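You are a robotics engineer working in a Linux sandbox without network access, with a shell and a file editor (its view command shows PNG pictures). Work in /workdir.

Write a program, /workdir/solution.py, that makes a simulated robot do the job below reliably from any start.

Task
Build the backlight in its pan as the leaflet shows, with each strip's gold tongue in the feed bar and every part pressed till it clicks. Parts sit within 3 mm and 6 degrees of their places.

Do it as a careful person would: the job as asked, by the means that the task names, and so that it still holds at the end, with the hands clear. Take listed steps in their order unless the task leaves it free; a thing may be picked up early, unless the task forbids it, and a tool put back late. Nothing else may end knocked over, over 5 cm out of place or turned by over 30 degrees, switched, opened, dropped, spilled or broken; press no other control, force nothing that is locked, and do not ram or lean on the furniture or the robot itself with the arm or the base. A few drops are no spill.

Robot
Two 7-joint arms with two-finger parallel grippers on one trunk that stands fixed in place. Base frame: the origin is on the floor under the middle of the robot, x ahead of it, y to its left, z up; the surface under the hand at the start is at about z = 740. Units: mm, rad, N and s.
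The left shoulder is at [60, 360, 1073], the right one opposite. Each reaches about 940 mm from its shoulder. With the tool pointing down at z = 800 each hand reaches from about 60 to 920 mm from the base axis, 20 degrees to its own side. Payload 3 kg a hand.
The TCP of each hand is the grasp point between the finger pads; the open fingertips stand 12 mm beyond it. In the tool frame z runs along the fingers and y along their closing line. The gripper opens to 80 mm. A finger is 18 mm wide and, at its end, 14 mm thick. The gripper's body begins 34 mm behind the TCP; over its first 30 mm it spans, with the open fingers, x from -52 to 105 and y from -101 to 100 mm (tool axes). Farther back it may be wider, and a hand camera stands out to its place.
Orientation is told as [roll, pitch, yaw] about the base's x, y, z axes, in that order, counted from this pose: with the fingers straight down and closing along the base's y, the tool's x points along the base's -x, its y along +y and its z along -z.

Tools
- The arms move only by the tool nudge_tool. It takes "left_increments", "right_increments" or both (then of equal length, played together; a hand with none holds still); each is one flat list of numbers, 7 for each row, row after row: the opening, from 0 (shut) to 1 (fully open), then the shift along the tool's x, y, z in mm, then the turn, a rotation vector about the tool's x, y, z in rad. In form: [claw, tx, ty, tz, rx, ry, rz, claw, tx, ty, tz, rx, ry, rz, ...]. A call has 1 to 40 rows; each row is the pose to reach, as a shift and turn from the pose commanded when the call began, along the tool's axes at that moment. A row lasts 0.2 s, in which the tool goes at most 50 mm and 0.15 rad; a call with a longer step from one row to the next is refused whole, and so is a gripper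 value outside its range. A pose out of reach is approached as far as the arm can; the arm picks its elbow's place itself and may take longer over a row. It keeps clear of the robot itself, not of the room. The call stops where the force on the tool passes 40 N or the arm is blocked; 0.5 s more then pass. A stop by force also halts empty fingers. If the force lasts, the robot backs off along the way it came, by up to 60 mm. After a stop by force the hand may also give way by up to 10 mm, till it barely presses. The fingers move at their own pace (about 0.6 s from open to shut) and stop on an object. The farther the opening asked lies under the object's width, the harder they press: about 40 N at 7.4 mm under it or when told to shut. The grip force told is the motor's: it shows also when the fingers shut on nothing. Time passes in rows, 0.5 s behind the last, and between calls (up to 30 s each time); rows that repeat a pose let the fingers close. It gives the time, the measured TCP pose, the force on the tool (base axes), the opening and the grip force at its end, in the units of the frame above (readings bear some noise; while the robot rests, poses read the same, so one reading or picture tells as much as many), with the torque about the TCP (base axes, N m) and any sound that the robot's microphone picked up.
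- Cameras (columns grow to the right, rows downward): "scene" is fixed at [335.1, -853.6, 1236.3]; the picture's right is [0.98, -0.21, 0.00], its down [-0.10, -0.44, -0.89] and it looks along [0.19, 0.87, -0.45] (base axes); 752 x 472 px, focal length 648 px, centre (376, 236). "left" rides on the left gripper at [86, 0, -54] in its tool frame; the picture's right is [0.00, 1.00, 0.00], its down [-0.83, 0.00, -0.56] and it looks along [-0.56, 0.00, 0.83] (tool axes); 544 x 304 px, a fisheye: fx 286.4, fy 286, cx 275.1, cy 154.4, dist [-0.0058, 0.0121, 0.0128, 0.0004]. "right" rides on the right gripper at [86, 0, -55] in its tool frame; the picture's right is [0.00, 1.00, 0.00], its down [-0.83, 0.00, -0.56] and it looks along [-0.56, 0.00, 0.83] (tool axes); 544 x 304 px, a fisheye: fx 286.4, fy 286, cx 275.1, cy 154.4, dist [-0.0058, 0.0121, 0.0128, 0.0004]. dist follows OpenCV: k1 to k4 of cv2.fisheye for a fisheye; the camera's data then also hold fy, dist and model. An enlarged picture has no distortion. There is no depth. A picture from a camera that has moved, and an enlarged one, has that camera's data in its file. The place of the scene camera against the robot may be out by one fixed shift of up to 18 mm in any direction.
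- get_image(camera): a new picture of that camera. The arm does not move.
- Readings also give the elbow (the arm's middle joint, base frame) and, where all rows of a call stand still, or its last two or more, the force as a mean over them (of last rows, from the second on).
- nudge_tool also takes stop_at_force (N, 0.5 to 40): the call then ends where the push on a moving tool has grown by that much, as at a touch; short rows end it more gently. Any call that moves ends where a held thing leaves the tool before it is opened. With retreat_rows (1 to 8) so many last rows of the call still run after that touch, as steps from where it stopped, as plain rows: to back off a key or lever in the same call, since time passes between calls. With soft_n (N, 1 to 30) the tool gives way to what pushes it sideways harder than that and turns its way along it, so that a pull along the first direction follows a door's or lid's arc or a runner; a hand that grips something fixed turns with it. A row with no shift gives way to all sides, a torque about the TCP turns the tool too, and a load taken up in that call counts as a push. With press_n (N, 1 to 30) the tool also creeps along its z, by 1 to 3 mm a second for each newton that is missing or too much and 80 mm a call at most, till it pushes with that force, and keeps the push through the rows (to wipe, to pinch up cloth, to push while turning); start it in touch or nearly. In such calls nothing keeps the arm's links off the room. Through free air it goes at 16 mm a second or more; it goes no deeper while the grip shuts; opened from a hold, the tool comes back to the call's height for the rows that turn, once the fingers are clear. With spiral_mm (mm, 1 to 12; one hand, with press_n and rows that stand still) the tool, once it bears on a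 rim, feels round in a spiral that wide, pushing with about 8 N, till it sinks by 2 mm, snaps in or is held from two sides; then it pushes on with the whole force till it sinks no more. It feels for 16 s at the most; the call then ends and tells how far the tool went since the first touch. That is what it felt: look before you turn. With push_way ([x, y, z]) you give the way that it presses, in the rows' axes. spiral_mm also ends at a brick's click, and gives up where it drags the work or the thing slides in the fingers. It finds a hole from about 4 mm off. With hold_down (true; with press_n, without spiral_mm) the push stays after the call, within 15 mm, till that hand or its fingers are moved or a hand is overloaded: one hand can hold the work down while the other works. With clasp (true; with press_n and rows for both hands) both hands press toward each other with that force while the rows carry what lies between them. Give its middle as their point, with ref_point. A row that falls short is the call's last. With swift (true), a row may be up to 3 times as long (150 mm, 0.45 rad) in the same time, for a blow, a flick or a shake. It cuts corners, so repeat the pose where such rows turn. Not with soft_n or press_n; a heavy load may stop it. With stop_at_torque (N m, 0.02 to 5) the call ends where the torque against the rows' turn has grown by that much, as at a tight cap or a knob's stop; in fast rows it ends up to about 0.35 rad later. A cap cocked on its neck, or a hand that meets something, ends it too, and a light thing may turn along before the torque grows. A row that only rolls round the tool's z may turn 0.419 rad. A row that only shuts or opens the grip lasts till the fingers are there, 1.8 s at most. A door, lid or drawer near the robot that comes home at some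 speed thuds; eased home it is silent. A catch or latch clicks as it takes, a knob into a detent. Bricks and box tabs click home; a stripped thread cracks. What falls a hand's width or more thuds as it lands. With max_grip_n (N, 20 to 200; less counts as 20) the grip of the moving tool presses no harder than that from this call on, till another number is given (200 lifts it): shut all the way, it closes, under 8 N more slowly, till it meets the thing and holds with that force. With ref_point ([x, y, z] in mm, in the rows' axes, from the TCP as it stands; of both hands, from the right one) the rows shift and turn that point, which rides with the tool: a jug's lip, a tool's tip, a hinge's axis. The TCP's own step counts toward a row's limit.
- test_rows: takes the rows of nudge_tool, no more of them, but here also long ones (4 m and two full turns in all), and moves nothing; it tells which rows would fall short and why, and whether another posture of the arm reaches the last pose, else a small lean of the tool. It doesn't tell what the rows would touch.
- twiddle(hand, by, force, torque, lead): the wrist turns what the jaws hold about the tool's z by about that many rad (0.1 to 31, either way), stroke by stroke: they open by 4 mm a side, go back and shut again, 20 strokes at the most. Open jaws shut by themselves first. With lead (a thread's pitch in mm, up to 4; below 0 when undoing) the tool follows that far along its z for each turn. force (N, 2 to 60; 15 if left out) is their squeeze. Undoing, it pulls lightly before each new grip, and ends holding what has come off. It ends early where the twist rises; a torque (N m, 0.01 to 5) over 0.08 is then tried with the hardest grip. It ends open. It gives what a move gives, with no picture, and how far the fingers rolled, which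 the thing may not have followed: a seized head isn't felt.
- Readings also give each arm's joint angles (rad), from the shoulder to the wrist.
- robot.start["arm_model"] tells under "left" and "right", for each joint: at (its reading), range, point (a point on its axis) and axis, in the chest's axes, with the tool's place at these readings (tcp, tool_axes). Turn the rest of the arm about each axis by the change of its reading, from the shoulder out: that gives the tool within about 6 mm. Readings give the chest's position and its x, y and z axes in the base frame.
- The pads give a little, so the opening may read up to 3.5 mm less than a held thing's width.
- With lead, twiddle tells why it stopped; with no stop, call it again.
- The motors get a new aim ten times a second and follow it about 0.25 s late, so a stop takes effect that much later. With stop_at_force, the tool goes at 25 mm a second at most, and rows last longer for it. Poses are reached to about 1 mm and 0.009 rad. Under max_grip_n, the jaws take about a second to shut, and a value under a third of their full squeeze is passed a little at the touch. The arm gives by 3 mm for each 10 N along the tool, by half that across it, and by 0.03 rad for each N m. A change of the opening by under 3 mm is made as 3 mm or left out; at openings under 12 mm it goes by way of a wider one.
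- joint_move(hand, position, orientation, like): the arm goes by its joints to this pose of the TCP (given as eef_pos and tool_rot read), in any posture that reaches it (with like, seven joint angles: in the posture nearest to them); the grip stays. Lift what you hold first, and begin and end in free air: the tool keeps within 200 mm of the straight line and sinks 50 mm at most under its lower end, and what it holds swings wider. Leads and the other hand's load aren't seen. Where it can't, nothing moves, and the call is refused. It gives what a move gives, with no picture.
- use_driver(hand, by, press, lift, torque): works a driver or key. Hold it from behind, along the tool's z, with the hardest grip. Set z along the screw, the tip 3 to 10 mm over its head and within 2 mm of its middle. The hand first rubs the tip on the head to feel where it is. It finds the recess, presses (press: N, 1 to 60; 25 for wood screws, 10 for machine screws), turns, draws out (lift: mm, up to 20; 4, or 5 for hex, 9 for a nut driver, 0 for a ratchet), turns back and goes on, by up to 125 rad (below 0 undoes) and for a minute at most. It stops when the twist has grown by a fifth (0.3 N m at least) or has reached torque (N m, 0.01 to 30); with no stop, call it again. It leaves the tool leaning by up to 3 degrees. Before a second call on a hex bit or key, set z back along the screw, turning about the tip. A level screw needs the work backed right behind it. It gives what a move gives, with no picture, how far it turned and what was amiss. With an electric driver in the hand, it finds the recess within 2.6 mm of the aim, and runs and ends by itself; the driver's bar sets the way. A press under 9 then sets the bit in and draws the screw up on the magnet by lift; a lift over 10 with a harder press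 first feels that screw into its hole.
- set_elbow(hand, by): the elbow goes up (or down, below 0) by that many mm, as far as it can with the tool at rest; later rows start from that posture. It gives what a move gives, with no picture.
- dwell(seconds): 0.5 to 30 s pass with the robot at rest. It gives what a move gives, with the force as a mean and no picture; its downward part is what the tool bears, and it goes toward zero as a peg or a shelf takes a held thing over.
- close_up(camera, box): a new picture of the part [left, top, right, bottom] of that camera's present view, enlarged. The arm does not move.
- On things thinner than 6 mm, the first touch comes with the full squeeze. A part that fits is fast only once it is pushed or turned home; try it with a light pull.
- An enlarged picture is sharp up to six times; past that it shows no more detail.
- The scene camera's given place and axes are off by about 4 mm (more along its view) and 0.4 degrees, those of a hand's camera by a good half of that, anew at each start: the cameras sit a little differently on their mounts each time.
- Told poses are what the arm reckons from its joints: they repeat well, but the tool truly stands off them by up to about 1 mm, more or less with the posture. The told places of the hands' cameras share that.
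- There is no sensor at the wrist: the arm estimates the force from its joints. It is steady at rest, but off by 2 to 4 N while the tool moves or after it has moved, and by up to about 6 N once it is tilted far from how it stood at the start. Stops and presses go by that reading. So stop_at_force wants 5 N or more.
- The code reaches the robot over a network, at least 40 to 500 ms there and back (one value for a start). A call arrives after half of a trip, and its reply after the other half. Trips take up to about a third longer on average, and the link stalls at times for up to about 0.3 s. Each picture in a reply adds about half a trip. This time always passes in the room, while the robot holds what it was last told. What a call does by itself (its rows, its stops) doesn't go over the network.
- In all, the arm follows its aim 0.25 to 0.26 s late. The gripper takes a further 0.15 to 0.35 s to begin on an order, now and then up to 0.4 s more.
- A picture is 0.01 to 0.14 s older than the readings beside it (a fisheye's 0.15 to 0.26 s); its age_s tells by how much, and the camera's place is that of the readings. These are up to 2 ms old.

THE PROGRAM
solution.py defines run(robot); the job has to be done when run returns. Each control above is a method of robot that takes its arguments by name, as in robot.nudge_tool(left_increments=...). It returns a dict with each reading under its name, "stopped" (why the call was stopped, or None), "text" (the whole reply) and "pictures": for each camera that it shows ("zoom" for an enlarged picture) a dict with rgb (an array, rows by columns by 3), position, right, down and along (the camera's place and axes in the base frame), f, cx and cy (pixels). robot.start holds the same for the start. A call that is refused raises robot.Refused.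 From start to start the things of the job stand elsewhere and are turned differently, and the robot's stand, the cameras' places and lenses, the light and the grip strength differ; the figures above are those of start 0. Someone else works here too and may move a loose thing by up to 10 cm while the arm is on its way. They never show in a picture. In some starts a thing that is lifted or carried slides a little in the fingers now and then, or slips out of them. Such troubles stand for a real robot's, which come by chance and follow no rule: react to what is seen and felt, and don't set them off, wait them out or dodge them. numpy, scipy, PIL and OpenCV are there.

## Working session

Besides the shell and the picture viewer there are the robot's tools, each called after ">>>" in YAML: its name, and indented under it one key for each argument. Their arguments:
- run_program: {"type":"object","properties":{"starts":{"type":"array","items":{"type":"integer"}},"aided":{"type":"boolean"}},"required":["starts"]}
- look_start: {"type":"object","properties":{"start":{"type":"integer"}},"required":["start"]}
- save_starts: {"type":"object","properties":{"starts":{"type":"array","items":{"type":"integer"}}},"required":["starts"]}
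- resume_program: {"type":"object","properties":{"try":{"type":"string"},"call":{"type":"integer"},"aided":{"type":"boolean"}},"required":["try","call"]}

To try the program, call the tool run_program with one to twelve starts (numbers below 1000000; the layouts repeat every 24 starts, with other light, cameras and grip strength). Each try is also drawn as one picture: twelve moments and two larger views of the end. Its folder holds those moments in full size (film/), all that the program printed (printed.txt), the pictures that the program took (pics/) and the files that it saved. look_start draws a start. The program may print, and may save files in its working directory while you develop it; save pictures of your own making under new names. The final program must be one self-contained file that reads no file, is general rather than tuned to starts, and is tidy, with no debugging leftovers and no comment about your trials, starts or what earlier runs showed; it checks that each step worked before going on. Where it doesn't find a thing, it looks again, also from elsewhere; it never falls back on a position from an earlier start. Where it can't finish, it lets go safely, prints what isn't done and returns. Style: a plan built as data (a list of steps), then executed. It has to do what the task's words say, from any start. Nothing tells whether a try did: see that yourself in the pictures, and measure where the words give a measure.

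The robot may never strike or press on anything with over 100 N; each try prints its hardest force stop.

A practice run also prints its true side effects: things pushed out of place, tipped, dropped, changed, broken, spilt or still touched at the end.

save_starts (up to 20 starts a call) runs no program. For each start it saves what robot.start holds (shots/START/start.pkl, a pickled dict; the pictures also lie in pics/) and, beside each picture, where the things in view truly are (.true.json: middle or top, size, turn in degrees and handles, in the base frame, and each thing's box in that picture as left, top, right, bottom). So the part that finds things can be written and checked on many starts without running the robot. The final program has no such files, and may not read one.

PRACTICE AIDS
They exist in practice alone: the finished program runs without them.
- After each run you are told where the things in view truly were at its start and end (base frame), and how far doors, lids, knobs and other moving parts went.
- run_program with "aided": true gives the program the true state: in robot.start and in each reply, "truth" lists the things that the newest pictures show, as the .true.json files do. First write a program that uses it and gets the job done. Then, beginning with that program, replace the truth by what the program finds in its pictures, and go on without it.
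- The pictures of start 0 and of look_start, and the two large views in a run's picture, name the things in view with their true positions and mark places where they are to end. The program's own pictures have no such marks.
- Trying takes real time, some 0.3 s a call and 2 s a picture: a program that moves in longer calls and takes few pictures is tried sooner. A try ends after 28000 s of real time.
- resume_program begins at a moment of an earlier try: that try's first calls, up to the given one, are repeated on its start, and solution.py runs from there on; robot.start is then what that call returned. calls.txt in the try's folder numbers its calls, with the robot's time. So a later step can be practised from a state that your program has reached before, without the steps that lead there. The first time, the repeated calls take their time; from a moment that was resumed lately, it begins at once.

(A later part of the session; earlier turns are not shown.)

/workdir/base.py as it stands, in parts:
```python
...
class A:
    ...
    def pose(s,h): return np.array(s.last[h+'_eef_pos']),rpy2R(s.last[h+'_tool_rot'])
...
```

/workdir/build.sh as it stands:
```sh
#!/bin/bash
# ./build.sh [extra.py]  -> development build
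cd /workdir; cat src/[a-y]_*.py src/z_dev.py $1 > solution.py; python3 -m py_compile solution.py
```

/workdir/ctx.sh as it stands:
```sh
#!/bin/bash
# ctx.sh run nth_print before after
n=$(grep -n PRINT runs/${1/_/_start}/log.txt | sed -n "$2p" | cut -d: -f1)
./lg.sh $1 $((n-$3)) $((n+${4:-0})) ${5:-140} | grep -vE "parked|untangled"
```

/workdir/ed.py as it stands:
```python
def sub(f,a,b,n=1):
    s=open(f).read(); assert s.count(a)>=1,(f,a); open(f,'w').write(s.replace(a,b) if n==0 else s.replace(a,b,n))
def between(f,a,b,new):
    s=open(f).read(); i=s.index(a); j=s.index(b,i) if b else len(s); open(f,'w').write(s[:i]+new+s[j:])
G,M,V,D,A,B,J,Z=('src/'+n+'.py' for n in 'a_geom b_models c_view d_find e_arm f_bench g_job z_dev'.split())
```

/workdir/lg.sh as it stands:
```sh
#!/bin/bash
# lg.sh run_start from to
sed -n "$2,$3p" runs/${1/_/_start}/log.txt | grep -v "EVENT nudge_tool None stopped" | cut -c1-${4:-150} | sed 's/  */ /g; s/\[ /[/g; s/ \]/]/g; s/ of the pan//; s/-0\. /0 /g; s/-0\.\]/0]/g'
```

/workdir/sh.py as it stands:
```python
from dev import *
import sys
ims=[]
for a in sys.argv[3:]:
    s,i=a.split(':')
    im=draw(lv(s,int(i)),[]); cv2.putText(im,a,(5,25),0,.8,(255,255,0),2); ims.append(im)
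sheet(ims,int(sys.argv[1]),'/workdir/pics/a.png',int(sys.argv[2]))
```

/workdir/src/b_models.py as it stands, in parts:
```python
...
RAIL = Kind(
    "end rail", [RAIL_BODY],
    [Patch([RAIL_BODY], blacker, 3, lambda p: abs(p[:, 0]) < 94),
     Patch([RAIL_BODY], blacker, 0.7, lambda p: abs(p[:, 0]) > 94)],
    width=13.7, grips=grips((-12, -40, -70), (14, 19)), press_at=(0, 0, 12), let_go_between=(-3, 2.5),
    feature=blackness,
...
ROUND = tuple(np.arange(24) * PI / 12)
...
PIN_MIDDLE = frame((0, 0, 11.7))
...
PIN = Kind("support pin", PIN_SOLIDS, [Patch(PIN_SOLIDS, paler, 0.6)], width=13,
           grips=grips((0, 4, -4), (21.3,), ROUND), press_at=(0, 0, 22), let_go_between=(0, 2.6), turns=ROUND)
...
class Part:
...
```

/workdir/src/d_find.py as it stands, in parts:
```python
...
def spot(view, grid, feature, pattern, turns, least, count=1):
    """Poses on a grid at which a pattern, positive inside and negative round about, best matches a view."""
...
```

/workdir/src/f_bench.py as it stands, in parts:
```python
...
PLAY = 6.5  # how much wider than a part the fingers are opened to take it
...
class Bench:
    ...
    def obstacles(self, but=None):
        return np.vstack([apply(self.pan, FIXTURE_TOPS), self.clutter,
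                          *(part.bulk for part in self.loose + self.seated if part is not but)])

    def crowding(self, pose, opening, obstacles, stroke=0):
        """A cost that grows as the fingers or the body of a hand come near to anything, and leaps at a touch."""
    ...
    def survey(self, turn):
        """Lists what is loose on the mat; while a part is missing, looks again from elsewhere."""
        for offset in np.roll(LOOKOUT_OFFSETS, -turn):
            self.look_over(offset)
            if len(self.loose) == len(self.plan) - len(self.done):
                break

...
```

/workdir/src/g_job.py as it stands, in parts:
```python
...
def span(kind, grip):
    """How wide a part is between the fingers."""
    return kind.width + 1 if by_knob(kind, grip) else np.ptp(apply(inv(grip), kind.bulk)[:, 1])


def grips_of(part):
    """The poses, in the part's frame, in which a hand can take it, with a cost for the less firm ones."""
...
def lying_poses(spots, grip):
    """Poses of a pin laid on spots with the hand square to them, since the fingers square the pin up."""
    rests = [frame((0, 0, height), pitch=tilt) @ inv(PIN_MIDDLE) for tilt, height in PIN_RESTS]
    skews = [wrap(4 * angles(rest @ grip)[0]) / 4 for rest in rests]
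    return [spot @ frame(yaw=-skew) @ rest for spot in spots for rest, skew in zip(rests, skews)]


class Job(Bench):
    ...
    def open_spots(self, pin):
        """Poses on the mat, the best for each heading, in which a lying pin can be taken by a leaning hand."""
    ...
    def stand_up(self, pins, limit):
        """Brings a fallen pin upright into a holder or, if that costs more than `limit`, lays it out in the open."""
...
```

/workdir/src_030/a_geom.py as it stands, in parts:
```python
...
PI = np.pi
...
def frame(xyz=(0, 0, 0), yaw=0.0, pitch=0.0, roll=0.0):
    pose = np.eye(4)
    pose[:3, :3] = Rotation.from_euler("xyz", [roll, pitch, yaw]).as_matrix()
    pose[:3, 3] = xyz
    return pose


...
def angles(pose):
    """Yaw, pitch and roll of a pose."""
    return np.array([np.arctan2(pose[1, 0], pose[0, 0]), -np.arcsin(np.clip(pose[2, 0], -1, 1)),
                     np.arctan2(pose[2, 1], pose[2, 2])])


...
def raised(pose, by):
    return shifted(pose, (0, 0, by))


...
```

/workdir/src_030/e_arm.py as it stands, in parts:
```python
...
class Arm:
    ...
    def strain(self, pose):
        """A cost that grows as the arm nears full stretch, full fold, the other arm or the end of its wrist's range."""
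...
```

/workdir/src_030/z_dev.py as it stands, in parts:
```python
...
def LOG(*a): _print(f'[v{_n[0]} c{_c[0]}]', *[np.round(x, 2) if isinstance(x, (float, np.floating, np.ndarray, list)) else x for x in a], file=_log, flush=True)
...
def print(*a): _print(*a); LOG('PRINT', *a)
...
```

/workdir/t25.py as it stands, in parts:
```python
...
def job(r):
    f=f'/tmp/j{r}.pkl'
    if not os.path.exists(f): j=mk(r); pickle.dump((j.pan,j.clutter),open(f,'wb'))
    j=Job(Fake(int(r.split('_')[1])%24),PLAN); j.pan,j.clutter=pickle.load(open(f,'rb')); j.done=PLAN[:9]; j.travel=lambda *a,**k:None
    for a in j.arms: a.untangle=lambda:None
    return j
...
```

```bash
cd /workdir && export OMP_NUM_THREADS=1 OPENBLAS_NUM_THREADS=1 && cat > t26.py <<'E'
import sys; sys.argv=sys.argv[:1]
from t25 import *
for r in ('031_243','031_249'):
  j=job(r); pin=Part(PIN,j.pan@frame((-145,-265,8.2),PI/2,2.34)@inv(PIN_MIDDLE),True); j.loose=[pin]+[Part(RAIL,j.pan@frame((2,y,0))) for y in (-242,-288)]
  ob=j.obstacles(but=pin)
  for g,c in grips_of(pin)[:5]:
    pick=pin.pose@g; w=span(PIN,g); goal=lying_poses([j.pan@frame((-145,-265,0),PI/2)],g)[0]; put=raised(goal@g,1.5)
    print(angles(pick).round(2),angles(put).round(2),'c %.1f crowd %.1f %.1f'%(c,j.crowding(pick,w+PLAY,ob),j.crowding(put,w,ob)),'strain',np.round([a.strain(p) for a in j.arms for p in(pick,put)],1))
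  for h in (0,PI/2,-PI/2,PI/4,-PI/4,3*PI/4,-3*PI/4,PI):
    row=[]
    for y in range(-280,281,40):
        v=[]
        for x in (-160,-145,-130):
            s=j.pan@frame((x,y,0),h); p=s@frame((2,0,16),pitch=.8)
            v.append((j.crowding(p,40,ob)+min(a.strain(p) for a in j.arms)+max(30-norm(ob-s[:3,3],axis=1).min(),0)/3))
        row.append('%3.0f'%min(min(v),99))
    print('%5.2f'%h,*row)
E
python t26.py
```

```text
[ 1.57 -0.4   0.  ] [ 1.57 -1.17 -0.  ] c 0.1 crowd 48.4 262.3 strain [ 1.3  0.  12.1 38.4]
[ 1.57 -0.25  0.  ] [ 1.57 -1.02 -0.  ] c 0.0 crowd 55.0 206.9 strain [ 1.2  0.   9.8 32.1]
[1.57 0.4  0.  ] [ 1.57 -0.37 -0.  ] c 0.1 crowd 44.4 45.8 strain [ 0.   1.2  6.4 12. ]
[ 1.57  0.75 -0.  ] [ 1.57 -0.02 -0.  ] c 0.4 crowd 0.6 55.0 strain [0.  0.7 5.7 8.1]
[ 1.57  0.85 -0.  ] [1.57 0.08 0.  ] c 0.4 crowd 4.0 55.0 strain [0.  0.3 6.3 7.6]
 0.00   4  39  40  50  42  42  39  39  43  45  40  50  12  36   4
 1.57   2   5  38  47  48  48  49  43  43  70  39  11  99  89  99
-1.57  99  99  89  13  44  50  50  43  42  68  41  43  45   1   2
 0.79  36  48  51  48  56  56  57  50  58  56  43  71  40  70  63
-0.79  63  70  48  56  50  57  57  51  50  67  51  48  81   2   0
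 2.36   2   5  52  44   8   8   8   2   5  13   8   8  99  99  99
-2.36  99  99  91   8   4   6   8   1  41   7   2  67  42   3   2
 3.14  55  56   5   2   1   1   4   2   5   4   3   5   9  48  52
[ 1.57 -0.4   0.  ] [ 1.57 -1.17  0.  ] c 0.1 crowd 48.4 262.3 strain [ 0.   0.  21.5 50.1]
[ 1.57 -0.25 -0.  ] [ 1.57 -1.02 -0.  ] c 0.0 crowd 55.0 206.9 strain [ 0.   0.  18.2 43.8]
[ 1.57  0.4  -0.  ] [ 1.57 -0.37  0.  ] c 0.1 crowd 45.0 45.8 strain [ 0.   0.  12.1 21.3]
[ 1.57  0.75 -0.  ] [ 1.57 -0.02  0.  ] c 0.4 crowd 0.6 55.0 strain [ 0.   0.  11.9 14.8]
[1.57 0.85 0.  ] [1.57 0.08 0.  ] c 0.4 crowd 4.0 55.0 strain [ 0.   0.  11.9 13.7]
 0.00   4  39  40  51  43  43  41  40  43  45  40  50  12  36   4
 1.57   2   5  38  47  48  49  50  46  49  74  39   7  99  86  99
-1.57  99  99  87  15  45  50  49  42  42  68  41  43  45   1   2
 0.79  36  48  51  48  56  56  57  50  57  55  42  71  40  70  63
-0.79  63  81  48  55  49  56  56  51  50  67  51  48  81   2   0
 2.36   0   5  52  44   8   8   8   3   5  14   7  12  99  99  99
-2.36  99  99  86   4   2   5   8   1  41   7   2  67  42   2   0
 3.14  43  49   2   1   1   1   4   2   5   5   3   4   8  42  51
```

```bash
cd /workdir && export OMP_NUM_THREADS=1 OPENBLAS_NUM_THREADS=1 && python - <<'E'
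from ed import *
between(J,'    def open_spots(self, pin):','    def stand_up(','''    def open_spots(self, pin):
        """Poses on the mat, one for each heading, in which a lying pin has room for an upright and a leaning hand."""
        def awkwardness(spot):
            hands = [spot @ frame((2, 0, 16), pitch=lean) for lean in (0, 0.8)]
            gap = norm(obstacles - spot[:3, 3], axis=1).min()
            return (max(self.crowding(hand, 40, obstacles) for hand in hands) + max(30 - gap, 0) / 3
                    + min(max(map(arm.strain, hands)) for arm in self.arms) + norm((spot - pin.pose)[:3, 3]) / 150)

        obstacles = self.obstacles(but=pin)
        best = [min((self.pan @ frame((x, y, 0), heading) for x in (-160, -145, -130) for y in range(-280, 281, 15)),
                    key=awkwardness) for heading in ROUND[::3]]
        LOG("  spots", *[np.r_[(inv(self.pan) @ s)[:2, 3], awkwardness(s)] for s in best])
        return sorted(best, key=awkwardness)[:3]

''')
E
(python t25.py 031_242 031_249 031_241 > /tmp/a.txt 2>&1 & python t25.py 031_243 031_246 031_251 > /tmp/b.txt 2>&1; wait); cat /tmp/a.txt /tmp/b.txt
```

```text
031_242 [485. -90.] mean 2.07 t/carry 1.6 s:S0/2 H7/16 | c:C5/15 S6/2 H6/5 | s:S1/11 H7/4 | c:S10/5 H6/5 | s:S2/12 H6/5 | c:S9/4 H6/5 | s:S5/4 H7/16 | c:C5/5 S4/2 H6/5 | s:S5/4 H7/16 | c:S6/4 H6/5 | s:H7/17 | c:S5/4 H6/5 | s:S6/18 H7/4 | c:S6/8 H6/5
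031_249 [684.  60.] mean 2.07 t/carry 1.7 s:S1/13 H7/6 | c:C5/17 S4/1 H6/6 | s:S1/13 H6/6 | c:S10/5 H7/6 | s:S1/12 H6/6 | c:S10/4 H6/6 | s:S5/13 H8/7 | c:C5/5 S4/2 H6/6 | s:S6/12 H7/31 | c:S6/4 H7/6 | s:H8/17 | c:S5/4 H7/6 | s:S5/10 H6/5 | c:S6/8 H7/6
031_241 [ 585. -140.] mean 2.07 t/carry 1.9 s:S0/1 H8/17 | c:C5/15 S6/2 H7/5 | s:S1/11 H7/4 | c:S10/5 H7/5 | s:S1/12 H7/5 | c:S9/4 H7/5 | s:S5/2 H8/17 | c:C5/17 S4/11 H7/5 | s:S5/3 H8/17 | c:S7/4 H7/5 | s:H8/16 | c:S5/4 H7/5 | s:S5/18 H7/4 | c:S7/8 H7/5
031_243 [485.  11.] mean 2.07 t/carry 1.9 s:S1/13 H6/6 | c:C5/15 S6/2 H6/6 | s:S1/11 H8/4 | c:S10/5 H6/6 | s:S1/12 H6/6 | c:S9/4 H6/6 | s:S5/13 H8/7 | c:C5/5 S5/1 H14/4 | s:S5/12 H8/7 | c:S6/4 H6/6 | s:H7/17 | c:S6/3 H8/4 | s:S5/18 H7/4 | c:S6/8 H6/6
031_246 [585. -38.] mean 2.07 t/carry 1.7 s:S1/13 H6/6 | c:C5/17 S4/1 H6/6 | s:S1/11 H7/4 | c:S10/5 H6/6 | s:S1/12 H6/6 | c:S9/4 H6/6 | s:S5/4 H7/16 | c:C5/8 S4/2 H6/6 | s:S6/4 H7/16 | c:S6/4 H6/6 | s:H7/17 | c:S5/4 H6/6 | s:S5/10 H7/5 | c:S6/8 H6/6
031_251 [685. -90.] mean 2.07 t/carry 1.9 s:S0/2 H7/16 | c:C5/17 S4/1 H7/5 | s:S1/11 H7/4 | c:S10/5 H7/5 | s:S1/12 H7/5 | c:S9/4 H7/5 | s:S5/4 H7/16 | c:C4/8 S4/2 H7/5 | s:S5/4 H7/16 | c:S7/4 H6/5 | s:H7/17 | c:S4/4 H7/5 | s:S5/10 H7/5 | c:S7/8 H6/5
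```

```bash
cd /workdir && cat x_pins.py; cat st3.py
```

```text
def _run(robot):
    job = Job(robot, PLAN)
    rng = np.random.default_rng(int(robot.start['pictures']['scene']['rgb'].sum()) % 1000)
    job.get_bearings(); job.survey()
    pins = job.standing_pins()
    for pin in pins[:len(pins) - 2]:
        try:
            obstacles = job.obstacles(but=pin)
            for _ in range(200):
                p = pin.pose[:3, 3] + np.r_[rng.uniform(-80, 80, 2), 0]; q = apply(inv(job.pan), p)
                if ground(q) == 0 and q[0] > -180 and abs(q[1]) < 285 and norm((obstacles - p)[:, :2], axis=1).min() > 14: break
            c = job.choose([pin], lambda grip: [frame(p, -angles(grip)[0] + t) for t in (0, 1, -1)])
            job.pick_up(c); job.bring()
            job.carry = None; pin.pose = c.goal
            c.arm.move(raised(c.put, 4) @ frame(pitch=rng.choice([-.22, .22])), stride=8, rest=1)
            c.arm.set_fingers(20); c.arm.move(raised(c.arm.aim, 30))
        except Exception as t: print('prep', repr(t)); job.put_back()
    job.tried = []
    job.survey()
    for step in PLAN[5:]:
        if not job.achieve(step): break
    job.retire()
import glob,re,numpy as np,sys
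num=lambda s:[float(x) for x in re.findall(r'-?\d+\.?\d*(?:e-?\d+)?',s)]
R=[]
for f in sorted(sum([glob.glob(f'runs/{r}_*/log.txt') for r in sys.argv[1:]],[])):
    cur=None; pin=False
    for l in open(f):
        w=l.split()
        if len(w)<3: continue
        if l.rstrip().endswith('of the pan'): pin='pin' in l
        n=num(l.split(']',1)[1])
        if w[2]=='option':
            cur=[n[0],f[5:-8].replace('start',''),w[4][0],n[6],n[7],''] if pin and n[2]<19 else None
            if cur: R.append(cur)
        elif cur and w[2]=='gripped': cur[5]+='g'
        elif cur and w[2]=='down': cur[5]+='d'
        elif cur and w[2]=='pin': cur[5]+='U' if n[5]>.9 else 'L'; cur=None
        elif cur and w[2]=='PRINT': cur[5]+='!'+l.split('pan:')[-1][5:30]; cur=None
for tilt in (1,0):
    print('; '.join('%.0f%s %s'%(r[0],r[2],r[5]+(' '+r[1] if r[5] not in('gdU','gL') else '')) for r in sorted(R) if r[5] and (r[4]>.6)==tilt).replace(' gdU','').replace(' gL' if not tilt else '#',''))
```

```bash
cd /workdir && python - <<'E'
from ed import *
sub('x_pins.py','job.survey()','job.survey(0)',0)
sub('x_pins.py','raised(c.put, 4) @ frame(pitch=rng.choice([-.22, .22]))','raised(c.put, rng.choice([5, 18])) @ frame(pitch=rng.choice([-.22, .3, .6, .6]))')
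sub('x_pins.py','PLAN[5:]','PLAN[5:10]')
E
./build.sh x_pins.py
```

```text
(no output)
```

>>> run_program:
  starts: [192,194,195,201,203,205,215,214]

```text
start 192: the program ran to its end; ended at 828 s after 419 calls; force stops 0; side effects: none; picture: runs/032_start192/film.png
truly, at the start (base frame, mm): green feed bar middle [469.0, 40.0, 769.0], turned 0.0 degrees; short light strip middle [639.0, 104.0, 768.0], turned 0.0 degrees; short light strip middle [639.0, 150.0, 768.0], turned -180.0 degrees; short light strip middle [639.0, 196.0, 768.0], turned 0.0 degrees; short light strip middle [639.0, -284.0, 768.0], turned -180.0 degrees; white support pin middle [450.0, -289.0, 760.0], turned -145.0 degrees; white support pin middle [503.0, 43.0, 763.0], turned 81.0 degrees; white support pin middle [443.0, -80.0, 763.0], turned 1.0 degrees; white support pin middle [512.0, -132.0, 763.0], turned 133.0 degrees; white support pin middle [472.0, -364.0, 763.0], turned -75.0 degrees; black end rail middle [637.0, -332.0, 758.0], turned -90.0 degrees; black end rail middle [637.0, -378.0, 758.0], turned -90.0 degrees; green polish jar middle [472.0, 262.0, 769.0], turned -90.0 degrees; screen care caddy middle [652.0, 335.0, 755.0], turned -90.0 degrees; red screen brush middle [468.0, 322.0, 785.0], turned -90.0 degrees; backlight pan middle [635.0, -90.0, 765.0], turned -90.0 degrees
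truly, at the end (base frame, mm): green feed bar middle [469.0, 40.0, 769.0], turned 0.0 degrees; short light strip middle [639.0, 104.0, 768.0], turned 0.0 degrees; short light strip middle [639.0, 150.0, 768.0], turned -180.0 degrees; short light strip middle [639.0, 196.0, 768.0], turned 0.0 degrees; short light strip middle [639.0, -284.0, 768.0], turned -180.0 degrees; white support pin middle [587.0, -175.0, 768.0], turned 73.0 degrees; white support pin middle [587.0, -15.0, 768.0], turned 55.0 degrees; white support pin middle [683.0, -15.0, 768.0], turned 1.0 degrees; white support pin middle [635.0, -95.0, 768.0], turned -17.0 degrees; white support pin middle [683.0, -175.0, 768.0], turned -31.0 degrees; black end rail middle [637.0, -332.0, 758.0], turned -90.0 degrees; black end rail middle [637.0, -378.0, 758.0], turned -90.0 degrees; blue screen spray middle [472.0, -440.0, 795.0], turned -90.0 degrees; yellow swab tube middle [468.0, -498.0, 780.0], turned -90.0 degrees; red screen brush middle [468.0, 322.0, 785.0], turned -90.0 degrees; grey replacement remote middle [537.0, 555.0, 749.0], turned 2.0 degrees
seated 5 real 1029 cpu 62

start 194: the program ran to its end; ended at 696 s after 383 calls; force stops 0; side effects: none; picture: runs/032_start194/film.png
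truly, at the start (base frame, mm): green feed bar middle [319.0, 40.0, 769.0], turned 0.0 degrees; short light strip middle [489.0, 104.0, 768.0], turned 0.0 degrees; short light strip middle [489.0, 150.0, 768.0], turned -180.0 degrees; short light strip middle [489.0, 196.0, 768.0], turned 0.0 degrees; short light strip middle [489.0, -284.0, 768.0], turned -180.0 degrees; white support pin middle [288.0, -9.0, 763.0], turned -94.0 degrees; white support pin middle [359.0, -244.0, 763.0], turned -108.0 degrees; white support pin middle [375.0, -360.0, 763.0], turned 87.0 degrees; white support pin middle [350.0, -144.0, 763.0], turned 156.0 degrees; white support pin middle [266.0, -224.0, 746.0], turned 88.0 degrees; black end rail middle [487.0, -332.0, 758.0], turned -90.0 degrees; black end rail middle [565.0, -369.0, 758.0], turned 94.0 degrees; backlight leaflet middle [732.0, -90.0, 885.0], turned -90.0 degrees; orange dust blower middle [632.0, -455.0, 792.0], turned -90.0 degrees; backlight pan middle [485.0, -90.0, 765.0], turned -90.0 degrees; caddy leaflet middle [747.0, 440.0, 873.0], turned -90.0 degrees
truly, at the end (base frame, mm): green feed bar middle [319.0, 40.0, 769.0], turned 0.0 degrees; short light strip middle [489.0, 104.0, 768.0], turned 0.0 degrees; short light strip middle [489.0, 150.0, 768.0], turned -180.0 degrees; short light strip middle [489.0, 196.0, 768.0], turned 0.0 degrees; short light strip middle [489.0, -284.0, 768.0], turned -180.0 degrees; white support pin middle [533.0, -15.0, 768.0], turned -79.0 degrees; white support pin middle [437.0, -15.0, 768.0], turned -146.0 degrees; white support pin middle [533.0, -175.0, 768.0], turned 72.0 degrees; white support pin middle [485.0, -95.0, 768.0], turned -53.0 degrees;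 white support pin middle [437.0, -175.0, 768.0], turned -93.0 degrees; black end rail middle [487.0, -332.0, 758.0], turned -90.0 degrees; black end rail middle [565.0, -369.0, 758.0], turned 94.0 degrees; blue screen spray middle [322.0, -440.0, 795.0], turned -90.0 degrees; yellow swab tube middle [318.0, -498.0, 780.0], turned -90.0 degrees; red screen brush middle [318.0, 322.0, 785.0], turned -90.0 degrees; grey replacement remote middle [387.0, 555.0, 749.0], turned 2.0 degrees
seated 5 real 864 cpu 54

start 195: the program ran to its end; ended at 764 s after 414 calls; force stops 0; side effects: none; picture: runs/032_start195/film.png
truly, at the start (base frame, mm): green feed bar middle [319.0, 140.0, 769.0], turned 0.0 degrees; short light strip middle [489.0, 204.0, 768.0], turned 0.0 degrees; short light strip middle [489.0, 250.0, 768.0], turned -180.0 degrees; short light strip middle [489.0, 296.0, 768.0], turned 0.0 degrees; short light strip middle [489.0, -184.0, 768.0], turned -180.0 degrees; white support pin middle [358.0, 142.0, 763.0], turned -28.0 degrees; white support pin middle [334.0, 8.0, 763.0], turned -62.0 degrees; white support pin middle [345.0, -33.0, 763.0], turned 90.0 degrees; white support pin middle [292.0, -53.0, 763.0], turned 176.0 degrees; white support pin middle [364.0, -95.0, 763.0], turned -89.0 degrees; black end rail middle [487.0, -232.0, 758.0], turned -90.0 degrees; black end rail middle [487.0, -278.0, 758.0], turned -90.0 degrees; backlight leaflet middle [732.0, 10.0, 885.0], turned -90.0 degrees; green job board middle [557.0, 10.0, 752.0], turned -90.0 degrees; screen care caddy middle [502.0, 435.0, 755.0], turned -90.0 degrees; backlight pan middle [485.0, 10.0, 765.0], turned -90.0 degrees
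truly, at the end (base frame, mm): green feed bar middle [319.0, 140.0, 769.0], turned 0.0 degrees; short light strip middle [489.0, 204.0, 768.0], turned 0.0 degrees; short light strip middle [489.0, 250.0, 768.0], turned -180.0 degrees; short light strip middle [489.0, 296.0, 768.0], turned 0.0 degrees; short light strip middle [489.0, -184.0, 768.0], turned -180.0 degrees; white support pin middle [437.0, -75.0, 768.0], turned -30.0 degrees; white support pin middle [533.0, 85.0, 768.0], turned -78.0 degrees; white support pin middle [485.0, 5.0, 768.0], turned 118.0 degrees; white support pin middle [533.0, -75.0, 768.0], turned 174.0 degrees; white support pin middle [437.0, 85.0, 768.0], turned 134.0 degrees; black end rail middle [487.0, -232.0, 758.0], turned -90.0 degrees; black end rail middle [487.0, -278.0, 758.0], turned -90.0 degrees; red screen brush middle [318.0, 422.0, 785.0], turned -90.0 degrees; yellow swab tube middle [318.0, -398.0, 780.0], turned -90.0 degrees; blue screen spray middle [322.0, -340.0, 795.0], turned -90.0 degrees; green polish jar middle [322.0, 362.0, 769.0], turned -90.0 degrees
seated 5 real 1003 cpu 63

start 201: the program ran to its end; ended at 778 s after 428 calls; force stops 0; side effects: none; picture: runs/032_start201/film.png
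truly, at the start (base frame, mm): green feed bar middle [519.0, 190.0, 769.0], turned 0.0 degrees; short light strip middle [689.0, 254.0, 768.0], turned 0.0 degrees; short light strip middle [689.0, 300.0, 768.0], turned 180.0 degrees; short light strip middle [689.0, 346.0, 768.0], turned 0.0 degrees; short light strip middle [689.0, -134.0, 768.0], turned 180.0 degrees; white support pin middle [554.0, -37.0, 763.0], turned 97.0 degrees; white support pin middle [546.0, -83.0, 763.0], turned -39.0 degrees; white support pin middle [488.0, 25.0, 763.0], turned -128.0 degrees; white support pin middle [536.0, -188.0, 763.0], turned 76.0 degrees; white support pin middle [565.0, -221.0, 763.0], turned -11.0 degrees; black end rail middle [685.0, -172.0, 758.0], turned 83.0 degrees; black end rail middle [696.0, -228.0, 758.0], turned -94.0 degrees; green polish jar middle [522.0, 412.0, 769.0], turned -90.0 degrees; red screen brush middle [518.0, 472.0, 785.0], turned -90.0 degrees; blue screen spray middle [522.0, -290.0, 795.0], turned -90.0 degrees; purple screen cloth middle [663.0, -350.0, 759.0], its own corners [[595.0, -259.0, 759.0], [668.0, -342.0, 741.0], [716.0, -396.0, 741.0], [691.0, -247.0, 740.0]], 24% lying open
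truly, at the end (base frame, mm): green feed bar middle [519.0, 190.0, 769.0], turned 0.0 degrees; short light strip middle [689.0, 254.0, 768.0], turned 0.0 degrees; short light strip middle [689.0, 300.0, 768.0], turned 180.0 degrees; short light strip middle [689.0, 346.0, 768.0], turned 0.0 degrees; short light strip middle [689.0, -134.0, 768.0], turned 180.0 degrees; white support pin middle [637.0, -25.0, 768.0], turned 10.0 degrees; white support pin middle [637.0, 135.0, 768.0], turned 30.0 degrees; white support pin middle [733.0, -25.0, 768.0], turned -131.0 degrees; white support pin middle [733.0, 135.0, 768.0], turned 123.0 degrees; white support pin middle [685.0, 55.0, 768.0], turned -26.0 degrees; black end rail middle [685.0, -172.0, 758.0], turned 83.0 degrees; black end rail middle [696.0, -228.0, 758.0], turned -94.0 degrees; red screen brush middle [518.0, 472.0, 785.0], turned -90.0 degrees; green polish jar middle [522.0, 412.0, 769.0], turned -90.0 degrees; yellow swab tube middle [518.0, -348.0, 780.0], turned -90.0 degrees; blue screen spray middle [522.0, -290.0, 795.0], turned -90.0 degrees
prep Trouble('the support pin is no longer where it was seen')
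support pin at (48, -85) of the pan: the right arm does not get to its goal
seated 5 real 975 cpu 68

start 203: the program ran to its end; ended at 1057 s after 563 calls; force stops 0; side effects: none; picture: runs/032_start203/film.png
truly, at the start (base frame, mm): green feed bar middle [519.0, 40.0, 769.0], turned 0.0 degrees; short light strip middle [689.0, 104.0, 768.0], turned 0.0 degrees; short light strip middle [689.0, 150.0, 768.0], turned -180.0 degrees; short light strip middle [689.0, 196.0, 768.0], turned 0.0 degrees; short light strip middle [689.0, -284.0, 768.0], turned -180.0 degrees; white support pin middle [497.0, -153.0, 763.0], turned -30.0 degrees; white support pin middle [550.0, -35.0, 763.0], turned -6.0 degrees; white support pin middle [491.0, -303.0, 763.0], turned -159.0 degrees; white support pin middle [558.0, -108.0, 763.0], turned 172.0 degrees; white support pin middle [516.0, -374.0, 763.0], turned -138.0 degrees; black end rail middle [687.0, -332.0, 758.0], turned -90.0 degrees; black end rail middle [687.0, -378.0, 758.0], turned -90.0 degrees; blue screen spray middle [522.0, -440.0, 795.0], turned -90.0 degrees; yellow swab tube middle [518.0, -498.0, 780.0], turned -90.0 degrees; green polish jar middle [522.0, 262.0, 769.0], turned -90.0 degrees; red screen brush middle [518.0, 322.0, 785.0], turned -90.0 degrees
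truly, at the end (base frame, mm): green feed bar middle [519.0, 40.0, 769.0], turned 0.0 degrees; short light strip middle [689.0, 104.0, 768.0], turned 0.0 degrees; short light strip middle [689.0, 150.0, 768.0], turned -180.0 degrees; short light strip middle [689.0, 196.0, 768.0], turned 0.0 degrees; short light strip middle [689.0, -284.0, 768.0], turned -180.0 degrees; white support pin middle [733.0, -15.0, 768.0], turned -26.0 degrees; white support pin middle [685.0, -95.0, 768.0], turned -12.0 degrees; white support pin middle [733.0, -175.0, 768.0], turned -160.0 degrees; white support pin middle [637.0, -175.0, 768.0], turned 137.0 degrees; white support pin middle [637.0, -15.0, 768.0], turned -50.0 degrees; black end rail middle [687.0, -332.0, 758.0], turned -90.0 degrees; black end rail middle [687.0, -378.0, 758.0], turned -90.0 degrees; yellow swab tube middle [518.0, -498.0, 780.0], turned -90.0 degrees; blue screen spray middle [522.0, -440.0, 795.0], turned -90.0 degrees; red screen brush middle [518.0, 322.0, 785.0], turned -90.0 degrees; grey replacement remote middle [587.0, 555.0, 749.0], turned 2.0 degrees
support pin at (-48, 75) of the pan: the right arm was stopped in row 6 (right hand): the held thing left the tool; the commanded pose is now the measured one
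seated 5 real 1309 cpu 73

start 205: the program ran to its end; ended at 1320 s after 771 calls; force stops 0; side effects: none; picture: runs/032_start205/film.png
truly, at the start (base frame, mm): green feed bar middle [519.0, 40.0, 769.0], turned 0.0 degrees; short light strip middle [689.0, 104.0, 768.0], turned 0.0 degrees; short light strip middle [689.0, 150.0, 768.0], turned -180.0 degrees; short light strip middle [689.0, 196.0, 768.0], turned 0.0 degrees; short light strip middle [689.0, -284.0, 768.0], turned -180.0 degrees; white support pin middle [543.0, -339.0, 763.0], turned 23.0 degrees; white support pin middle [543.0, -149.0, 763.0], turned 107.0 degrees; white support pin middle [554.0, -375.0, 763.0], turned -3.0 degrees; white support pin middle [514.0, -92.0, 763.0], turned 95.0 degrees; white support pin middle [470.0, -315.0, 746.0], turned -147.0 degrees; black end rail middle [687.0, -332.0, 758.0], turned -90.0 degrees; black end rail middle [687.0, -378.0, 758.0], turned -90.0 degrees; blue screen spray middle [522.0, -440.0, 795.0], turned -90.0 degrees; yellow swab tube middle [518.0, -498.0, 780.0], turned -90.0 degrees; green polish jar middle [522.0, 262.0, 769.0], turned -90.0 degrees; red screen brush middle [518.0, 322.0, 785.0], turned -90.0 degrees
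truly, at the end (base frame, mm): green feed bar middle [519.0, 40.0, 769.0], turned 0.0 degrees; short light strip middle [689.0, 104.0, 768.0], turned 0.0 degrees; short light strip middle [689.0, 150.0, 768.0], turned -180.0 degrees; short light strip middle [689.0, 196.0, 768.0], turned 0.0 degrees; short light strip middle [689.0, -284.0, 768.0], turned -180.0 degrees; white support pin middle [685.0, -95.0, 771.0], turned 68.0 degrees; white support pin middle [733.0, -15.0, 768.0], turned 108.0 degrees; white support pin middle [733.0, -175.0, 768.0], turned 110.0 degrees; white support pin middle [559.0, -65.0, 759.0], turned 120.0 degrees; white support pin middle [470.0, -315.0, 746.0], turned -147.0 degrees; black end rail middle [687.0, -332.0, 758.0], turned -90.0 degrees; black end rail middle [687.0, -378.0, 758.0], turned -90.0 degrees; yellow swab tube middle [518.0, -498.0, 780.0], turned -90.0 degrees; blue screen spray middle [522.0, -440.0, 795.0], turned -90.0 degrees; red screen brush middle [518.0, 322.0, 785.0], turned -90.0 degrees; grey replacement remote middle [587.0, 555.0, 749.0], turned 2.0 degrees
support pin at (0, -5) of the pan: the support pin did not click home
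support pin at (0, -5) of the pan: the support pin does not go into its seat
support pin at (0, -5) of the pan: the support pin does not lie in its seat
support pin at (0, -5) of the pan: the support pin did not click home
support pin at (0, -5) of the pan: the support pin does not go into its seat
support pin at (0, -5) of the pan: the support pin did not click home
seated 2 real 1736 cpu 79

start 215: the program ran to its end; ended at 850 s after 453 calls; force stops 0; side effects: none; picture: runs/032_start215/film.png
truly, at the start (base frame, mm): green feed bar middle [419.0, -10.0, 769.0], turned 0.0 degrees; short light strip middle [589.0, 54.0, 768.0], turned 0.0 degrees; short light strip middle [589.0, 100.0, 768.0], turned 180.0 degrees; short light strip middle [589.0, 146.0, 768.0], turned 0.0 degrees; short light strip middle [589.0, -334.0, 768.0], turned 180.0 degrees; white support pin middle [384.0, -315.0, 763.0], turned -165.0 degrees; white support pin middle [387.0, -410.0, 763.0], turned -78.0 degrees; white support pin middle [451.0, -89.0, 763.0], turned 31.0 degrees; white support pin middle [430.0, -417.0, 763.0], turned 164.0 degrees; white support pin middle [412.0, -293.0, 763.0], turned 7.0 degrees; black end rail middle [587.0, -382.0, 758.0], turned -90.0 degrees; black end rail middle [587.0, -428.0, 758.0], turned -90.0 degrees; blue screen spray middle [422.0, -490.0, 795.0], turned -90.0 degrees; yellow swab tube middle [418.0, -548.0, 780.0], turned -90.0 degrees; purple screen cloth middle [563.0, -550.0, 759.0], its own corners [[495.0, -459.0, 759.0], [568.0, -542.0, 741.0], [616.0, -596.0, 741.0], [591.0, -447.0, 740.0]], 24% lying open; green polish jar middle [422.0, 212.0, 769.0], turned -90.0 degrees
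truly, at the end (base frame, mm): green feed bar middle [419.0, -10.0, 769.0], turned 0.0 degrees; short light strip middle [589.0, 54.0, 768.0], turned 0.0 degrees; short light strip middle [589.0, 100.0, 768.0], turned -180.0 degrees; short light strip middle [589.0, 146.0, 768.0], turned 0.0 degrees; short light strip middle [590.0, -333.0, 768.0], turned 178.0 degrees; white support pin middle [633.0, -65.0, 768.0], turned -167.0 degrees; white support pin middle [633.0, -225.0, 768.0], turned -35.0 degrees; white support pin middle [537.0, -65.0, 768.0], turned -32.0 degrees; white support pin middle [585.0, -145.0, 768.0], turned 96.0 degrees; white support pin middle [537.0, -225.0, 768.0], turned 43.0 degrees; black end rail middle [587.0, -382.0, 758.0], turned -90.0 degrees; black end rail middle [587.0, -428.0, 758.0], turned -90.0 degrees; blue screen spray middle [422.0, -490.0, 795.0], turned -90.0 degrees; yellow swab tube middle [418.0, -548.0, 780.0], turned -90.0 degrees; grey replacement remote middle [487.0, 505.0, 749.0], turned 2.0 degrees; red screen brush middle [418.0, 272.0, 785.0], turned -90.0 degrees
seated 5 real 1028 cpu 60

start 214: the program ran to its end; ended at 843 s after 464 calls; force stops 0; side effects: none; picture: runs/032_start214/film.png
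truly, at the start (base frame, mm): green feed bar middle [469.0, 90.0, 769.0], turned 0.0 degrees; short light strip middle [639.0, 154.0, 768.0], turned 0.0 degrees; short light strip middle [639.0, 200.0, 768.0], turned -180.0 degrees; short light strip middle [639.0, 246.0, 768.0], turned 0.0 degrees; short light strip middle [639.0, -234.0, 768.0], turned -180.0 degrees; white support pin middle [499.0, -172.0, 763.0], turned 137.0 degrees; white support pin middle [456.0, -159.0, 763.0], turned 93.0 degrees; white support pin middle [452.0, -314.0, 763.0], turned 86.0 degrees; white support pin middle [445.0, -30.0, 763.0], turned 42.0 degrees; white support pin middle [507.0, -42.0, 763.0], turned -94.0 degrees; black end rail middle [637.0, -282.0, 758.0], turned -90.0 degrees; black end rail middle [637.0, -328.0, 758.0], turned -90.0 degrees; red screen brush middle [468.0, 372.0, 785.0], turned -90.0 degrees; green polish jar middle [472.0, 312.0, 769.0], turned -90.0 degrees; screen care caddy middle [652.0, 385.0, 755.0], turned -90.0 degrees; blue screen spray middle [472.0, -390.0, 795.0], turned -90.0 degrees
truly, at the end (base frame, mm): green feed bar middle [469.0, 90.0, 769.0], turned 0.0 degrees; short light strip middle [639.0, 154.0, 768.0], turned 0.0 degrees; short light strip middle [639.0, 200.0, 768.0], turned -180.0 degrees; short light strip middle [639.0, 246.0, 768.0], turned 0.0 degrees; short light strip middle [639.0, -234.0, 768.0], turned -180.0 degrees; white support pin middle [587.0, -125.0, 768.0], turned 138.0 degrees; white support pin middle [683.0, -125.0, 768.0], turned 121.0 degrees; white support pin middle [635.0, -45.0, 768.0], turned 180.0 degrees; white support pin middle [683.0, 35.0, 768.0], turned 42.0 degrees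; white support pin middle [587.0, 35.0, 768.0], turned 69.0 degrees; black end rail middle [637.0, -282.0, 758.0], turned -90.0 degrees; black end rail middle [637.0, -328.0, 758.0], turned -90.0 degrees; yellow swab tube middle [468.0, -448.0, 780.0], turned -90.0 degrees; blue screen spray middle [472.0, -390.0, 795.0], turned -90.0 degrees; red screen brush middle [468.0, 372.0, 785.0], turned -90.0 degrees; green polish jar middle [472.0, 312.0, 769.0], turned -90.0 degrees
seated 5 real 1020 cpu 62
```

```bash
cd /workdir && python st3.py 032; ./ctx.sh 032_205 1 24 0 130; echo; ./ctx.sh 032_201 2 6 0 160; echo; ./ctx.sh 032_203 1 6 0 160
```

```text
10l; 10r; 10l; 10l; 10r; 11l; 11l; 12l; 12l; 12l; 12l; 12l; 12l; 12l; 12l gddL 032_203; 12l; 12l; 12l; 13l; 13l; 13l; 17l; 28l gL; 28l gL; 33r gL
23r; 23r; 23r; 23r; 23l; 23r; 23r; 24r; 24r; 24r; 26r; 26l; 26l; 27r; 27r; 31r; 31r; 34r g!right arm was stopped in  032_203; 34r; 42r; 43r; 47r gU 032_205; 84l
[v61 c216] pre [0.39 -0.1 -0.27 0. 0. 0.] 0.96
[v61 c224] at [-0.15 0.2 0.48 3. 0. 2.]
[v61 c225] gripped 11.8 [-0.1 0.2 0 -1. 0. 0]
[v62 c228] hold [0 0. 1.49 0. 0. 0.] 0.96
[v62 c228] pan [-0.12 -0.15 0.06 0. 0. -0.24] 0.74
[v62 c230] down 1.1 [0.47 0.34 1.1 0 0 -1.26] 1
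[v62 c235] press 24 0.4 [0.62 0.23] 1 [0.3 0.3 1.2]
[v62 c236] support pin at (0, -5)
[v62 c236] spots [-145. -10. 40.01] [-145. -280. 36.46] [-130. -250. 6.91] [-160. -265. 1.57] [-130. 
[v62 c236] option 47.34 right [-2.86 7.31] [-157.27 -238.69 13.3 -0.85 0.] [-156.82 -261.82 13.3 0.79 0.]
[v63 c239] pre [0.48 -0.25 -0.09 0. 0 0.] 0.86
[v63 c247] at [0.45 0.14 0.14 0 2. 3.31]
[v63 c248] gripped 14.5 [0.07 0.08 -0.1 0 2. 0.]
[v65 c262] pin [-159.02 -263.54 10.34] [0. 0. 1.] 0.99
[v65 c262] option 0.87 right [0. 21.3] [-159.02 -263.54 19.94 -1.31 0] [0. -5. 26.1 0. 0]
[v66 c265] pre [0.18 -0.28 -0.13 0. 0. 0.] 0.9
[v66 c274] at [0.19 -0.02 0.65 -1. 0 3.]
[v66 c275] gripped 11.5 [0. -0.02 -0.1 0 0. 0.]
[v67 c278] hold [0. 0 0.87 0 0. 0.] 0.4
[v67 c278] pan [0.46 -0.02 0.1 0. 0. -0.06] 0.81
[v67 c283] down 1.29 [-0.03 0.52 1.29 -4. 1. 0.81] 2
[v67 c288] press 24 3.26 [3.56 1.5] 0 [0. -0.1 1.9]
[v67 c291] press 30 3.46 [7.57 3.59] 0 [-0.1 -1. 3.1]
[v67 c295] press 35 3.36 [7.57 3.19] 0 [1.3 0.5 2.1]
[v67 c296] PRINT support pin at (0, -5): the support pin did not click home

[v55 c165] option 2.53 right [0. 21.3] [-119.57 -281.11 20.65 0.26 0] [48. -85. 26.1 0 0]
[v56 c168] pre [0.15 0.26 -0.2 0. 0. 0.] 1.0
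[v56 c174] at [0.27 0.08 -0.33 0 4. 0.2]
[v56 c175] gripped 11.9 [0 0.08 0.1 0. 0. 0]
[v57 c178] hold [-0.01 0 1.25 0. 0. 0] 0.75
[v57 c178] pan [-0.06 0.27 -0.22 0. 0. 0.8] 0.77
[v57 c182] PRINT support pin at (48, -85): the right arm does not get to its goal

[v75 c360] pin [-151.76 -39.1 8.2] [0.62 -0.36 -0.7] 0.89
[v75 c360] spots [-130. -40. 39.76] [-145. -280. 37.64] [-130. -250. 7.43] [-160. -265. 2.92] [-145. -10. 3.16] [-160. 
[v75 c360] option 33.67 right [-9.58 14.26] [-144.44 -43.42 13.3 2.61 0.] [-147.56 -10. 16.08 0. 0.77]
[v76 c364] pre [-0.31 0.01 0.79 0. 0 0.] 0.76
[v76 c374] at [-0.23 -0.13 0. 2. 5. -0.11]
[v76 c375] gripped 12.0 [-0.05 -0.05 0.5 0. 0 0.]
[v76 c376] PRINT support pin at (-48, 75): the right arm was stopped in row 6 (right hand): the held thing left the tool; the commanded pose is now t
```

```bash
cd /workdir && python sh.py 3 400 032_205:63 032_205:64 032_205:65 032_205:66 032_205:67 032_205:62; grep -n -E "v6[45] " runs/032_start205/log.txt | cut -c1-120
```

```text
72:[v65 c262]   pin [-159.02 -263.54   10.34] [0. 0. 1.] 0.99
73:[v65 c262]   option 0.87 right [ 0.  21.3] [-159.02 -263.54   19.94   -1.31   -0.  ] [ 0.  -5.  26.1  0.  -0. ]
```

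View /workdir/pics/a.png

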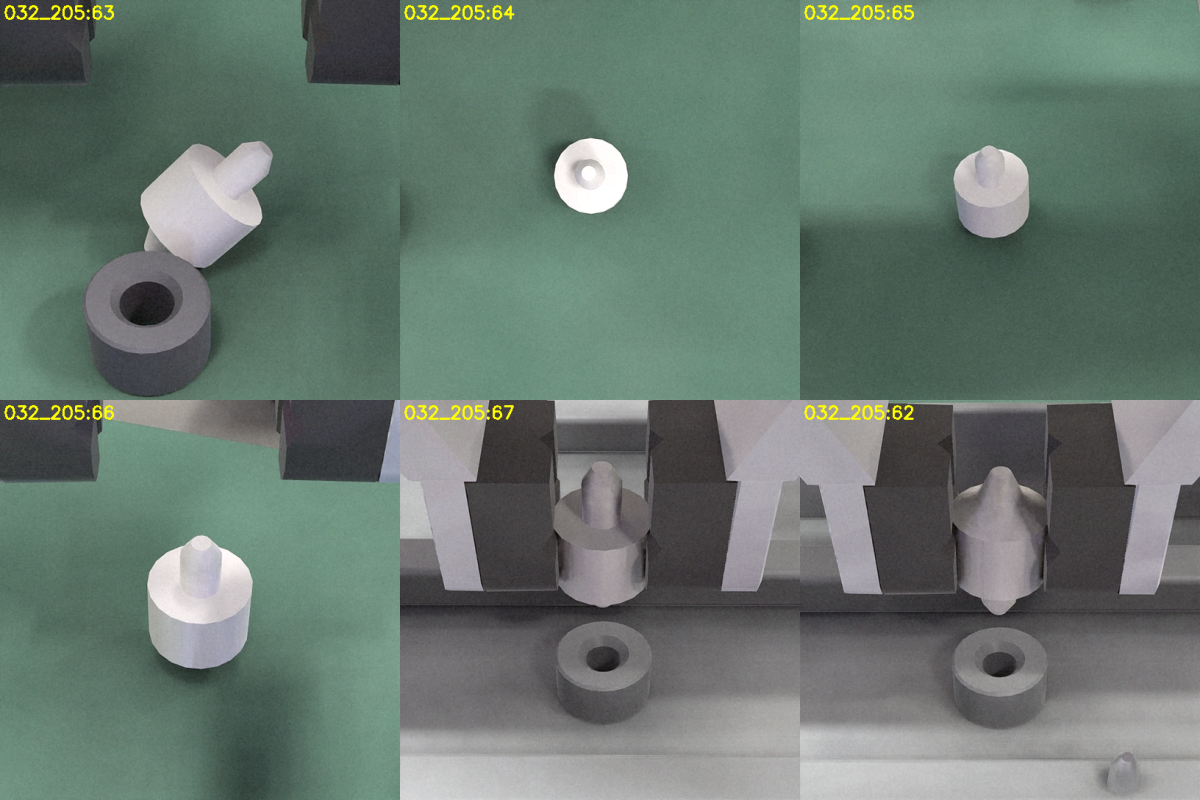

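```bash
cd /workdir && export OMP_NUM_THREADS=1 OPENBLAS_NUM_THREADS=1 && cat > t27.py <<'E'
from dev import *
import re
num=lambda s:[float(x) for x in re.findall(r'-?\d+\.?\d*(?:e-?\d+)?',s)]
R=[]
for f in sorted(glob.glob('runs/02[0-9]_*/log.txt')+glob.glob('runs/03*/log.txt')):
    for l in open(f):
        m=re.match(r'\[v(\d+) c\d+\] +pin (.*)',l)
        if m:
            n=num(m[2])
            if n[5]>.95 and n[6]>.66: R.append((f[5:-8].replace('start',''),int(m[1]),*n[:3],n[6]))
pickle.dump(R,open('/tmp/pins.pkl','wb'))
z=np.array([r[4] for r in R]); print(len(z),np.histogram(z,np.arange(9,17,.33))[0]); print([r for r in R if r[4]<10.8])
E
python t27.py
```

```text
409 [ 0  0  0  3 13 57 88 90 49 22 14  0  0  3  9 20 23  7  5  1  0  0  0  0]
[('020_136', 48, -132.7, -296.17, 10.48, 1.0), ('020_142', 57, -179.78, -118.06, 10.77, 1.0), ('022_19', 23, -125.84, -21.06, 10.79, 1.0), ('022_19', 50, -177.67, 0.5, 10.63, 0.97), ('022_8', 21, -122.52, -118.13, 10.68, 1.0), ('022_8', 27, -199.52, -138.09, 10.66, 0.98), ('022_8', 50, -199.63, -138.05, 10.73, 0.99), ('022_9', 44, -197.7, -33.96, 10.74, 1.0), ('028_145', 35, -132.07, -92.66, 10.54, 1.0), ('028_145', 56, -132.67, -51.76, 10.65, 1.0), ('028_147', 37, -121.7, -105.42, 10.75, 1.0), ('028_147', 39, -127.79, 131.51, 10.42, 1.0), ('028_157', 39, -131.97, -286.4, 10.59, 1.0), ('031_240', 31, -123.85, -42.42, 10.44, 1.0), ('031_240', 33, -192.76, 9.84, 10.18, 1.0), ('031_240', 35, -132.86, 132.75, 10.58, 0.98), ('031_240', 39, -164.25, -274.36, 10.73, 1.0), ('031_244', 33, -121.5, -106.0, 10.55, 1.0), ('031_244', 35, -164.6, -142.95, 10.77, 1.0), ('031_251', 31, -127.24, -17.78, 10.42, 1.0), ('032_194', 21, -109.32, -270.27, 10.26, 1.0), ('032_194', 51, -109.76, -270.07, 10.65, 0.99), ('032_195', 27, -151.33, -1.82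, 10.72, 0.99), ('032_195', 47, -151.34, -1.86, 10.79, 1.0), ('032_201', 21, -119.59, -280.94, 10.77, 1.0), ('032_201', 23, -148.54, -248.03, 10.76, 1.0), ('032_201', 69, -197.03, -34.75, 10.68, 1.0), ('032_203', 25, -187.96, -63.51, 10.73, 1.0), ('032_205', 65, -159.02, -263.54, 10.34, 0.99), ('032_214', 21, -135.91, -132.39, 10.55, 1.0), ('032_214', 23, -178.88, -119.29, 10.63, 0.99), ('032_214', 25, -189.86, 9.75, 10.73, 1.0), ('032_214', 29, -182.87, -274.39, 10.72, 1.0), ('032_214', 48, -178.77, -119.33, 10.54, 1.0), ('032_215', 21, -154.94, -276.72, 10.73, 1.0), ('032_215', 23, -198.02, -269.64, 10.67, 1.0), ('032_215', 25, -200.88, -174.68, 10.73, 1.0), ('032_215', 27, -172.79, -152.72, 10.22, 1.0), ('032_215', 29, -134.21, 51.34, 10.76, 0.98)]
```

```bash
cd /workdir && ./ctx.sh 032_201 2 0 14 160; sed -n 176,184p runs/032_start201/calls.txt | tr '\n' ';'; grep -l "does not get to its goal" runs/0[123]*/log.txt; grep -n "c17[0-9]\]\|c18[0-9]\]" runs/032_start201/log.txt | grep -E "EVENT|parked" | cut -c1-200
```

```text
[v57 c182] PRINT support pin at (48, -85): the right arm does not get to its goal
[v67 c215] pan [0.42 -0.56 0. 0. 0. -2.2] 0.79
[v67 c215] survey rail(11,-288,0) rail(0,-232,0) trip(4,194,12) trip(4,240,12) trip(4,286,12) trip(4,-194,13) bar(-166,130,12) pin(-120,-282,0) pin(-142,-115
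[v67 c215] support pin at (48, -85)
[v69 c219] pin [-197.03 -34.75 10.68] [0. 0. 1.] 1.0
[v71 c223] pin [-130.35 -81.62 6.5] [0.06 1. 0.] 0.81
[v73 c227] pin [-142.35 -114.65 6.5] [-0.49 0.87 0.] 0.9
[v75 c232] pin [-119.93 -281. 11.] [0. 0. 1.] 1.0
[v75 c232] option 2.34 right [-2.36 22.14] [-199.4 -34.76 21.12 0. -0.3] [45.64 -85. 26.94 0 -0.3]
[v76 c235] pre [0.75 -0.24 -0.16 0. 0. 0.] 1.0
[v76 c241] at [-0.04 0.73 0.17 -0.59 -1. -1.91]
[v76 c242] gripped 11.6 [0. 0.73 0. 0. 0. 0.]
176 337.2 s nudge_tool;177 339.6 s nudge_tool;178 339.7 s close_up;179 340.6 s nudge_tool;180 341.4 s nudge_tool;181 342.2 s nudge_tool;182 343.0 s nudge_tool;183 346.0 s nudge_tool;184 347.2 s nudge_tool;runs/016_start34/log.txt
runs/016_start37/log.txt
runs/018_start106/log.txt
runs/022_start12/log.txt
runs/022_start2/log.txt
runs/028_start146/log.txt
runs/032_start201/log.txt
```

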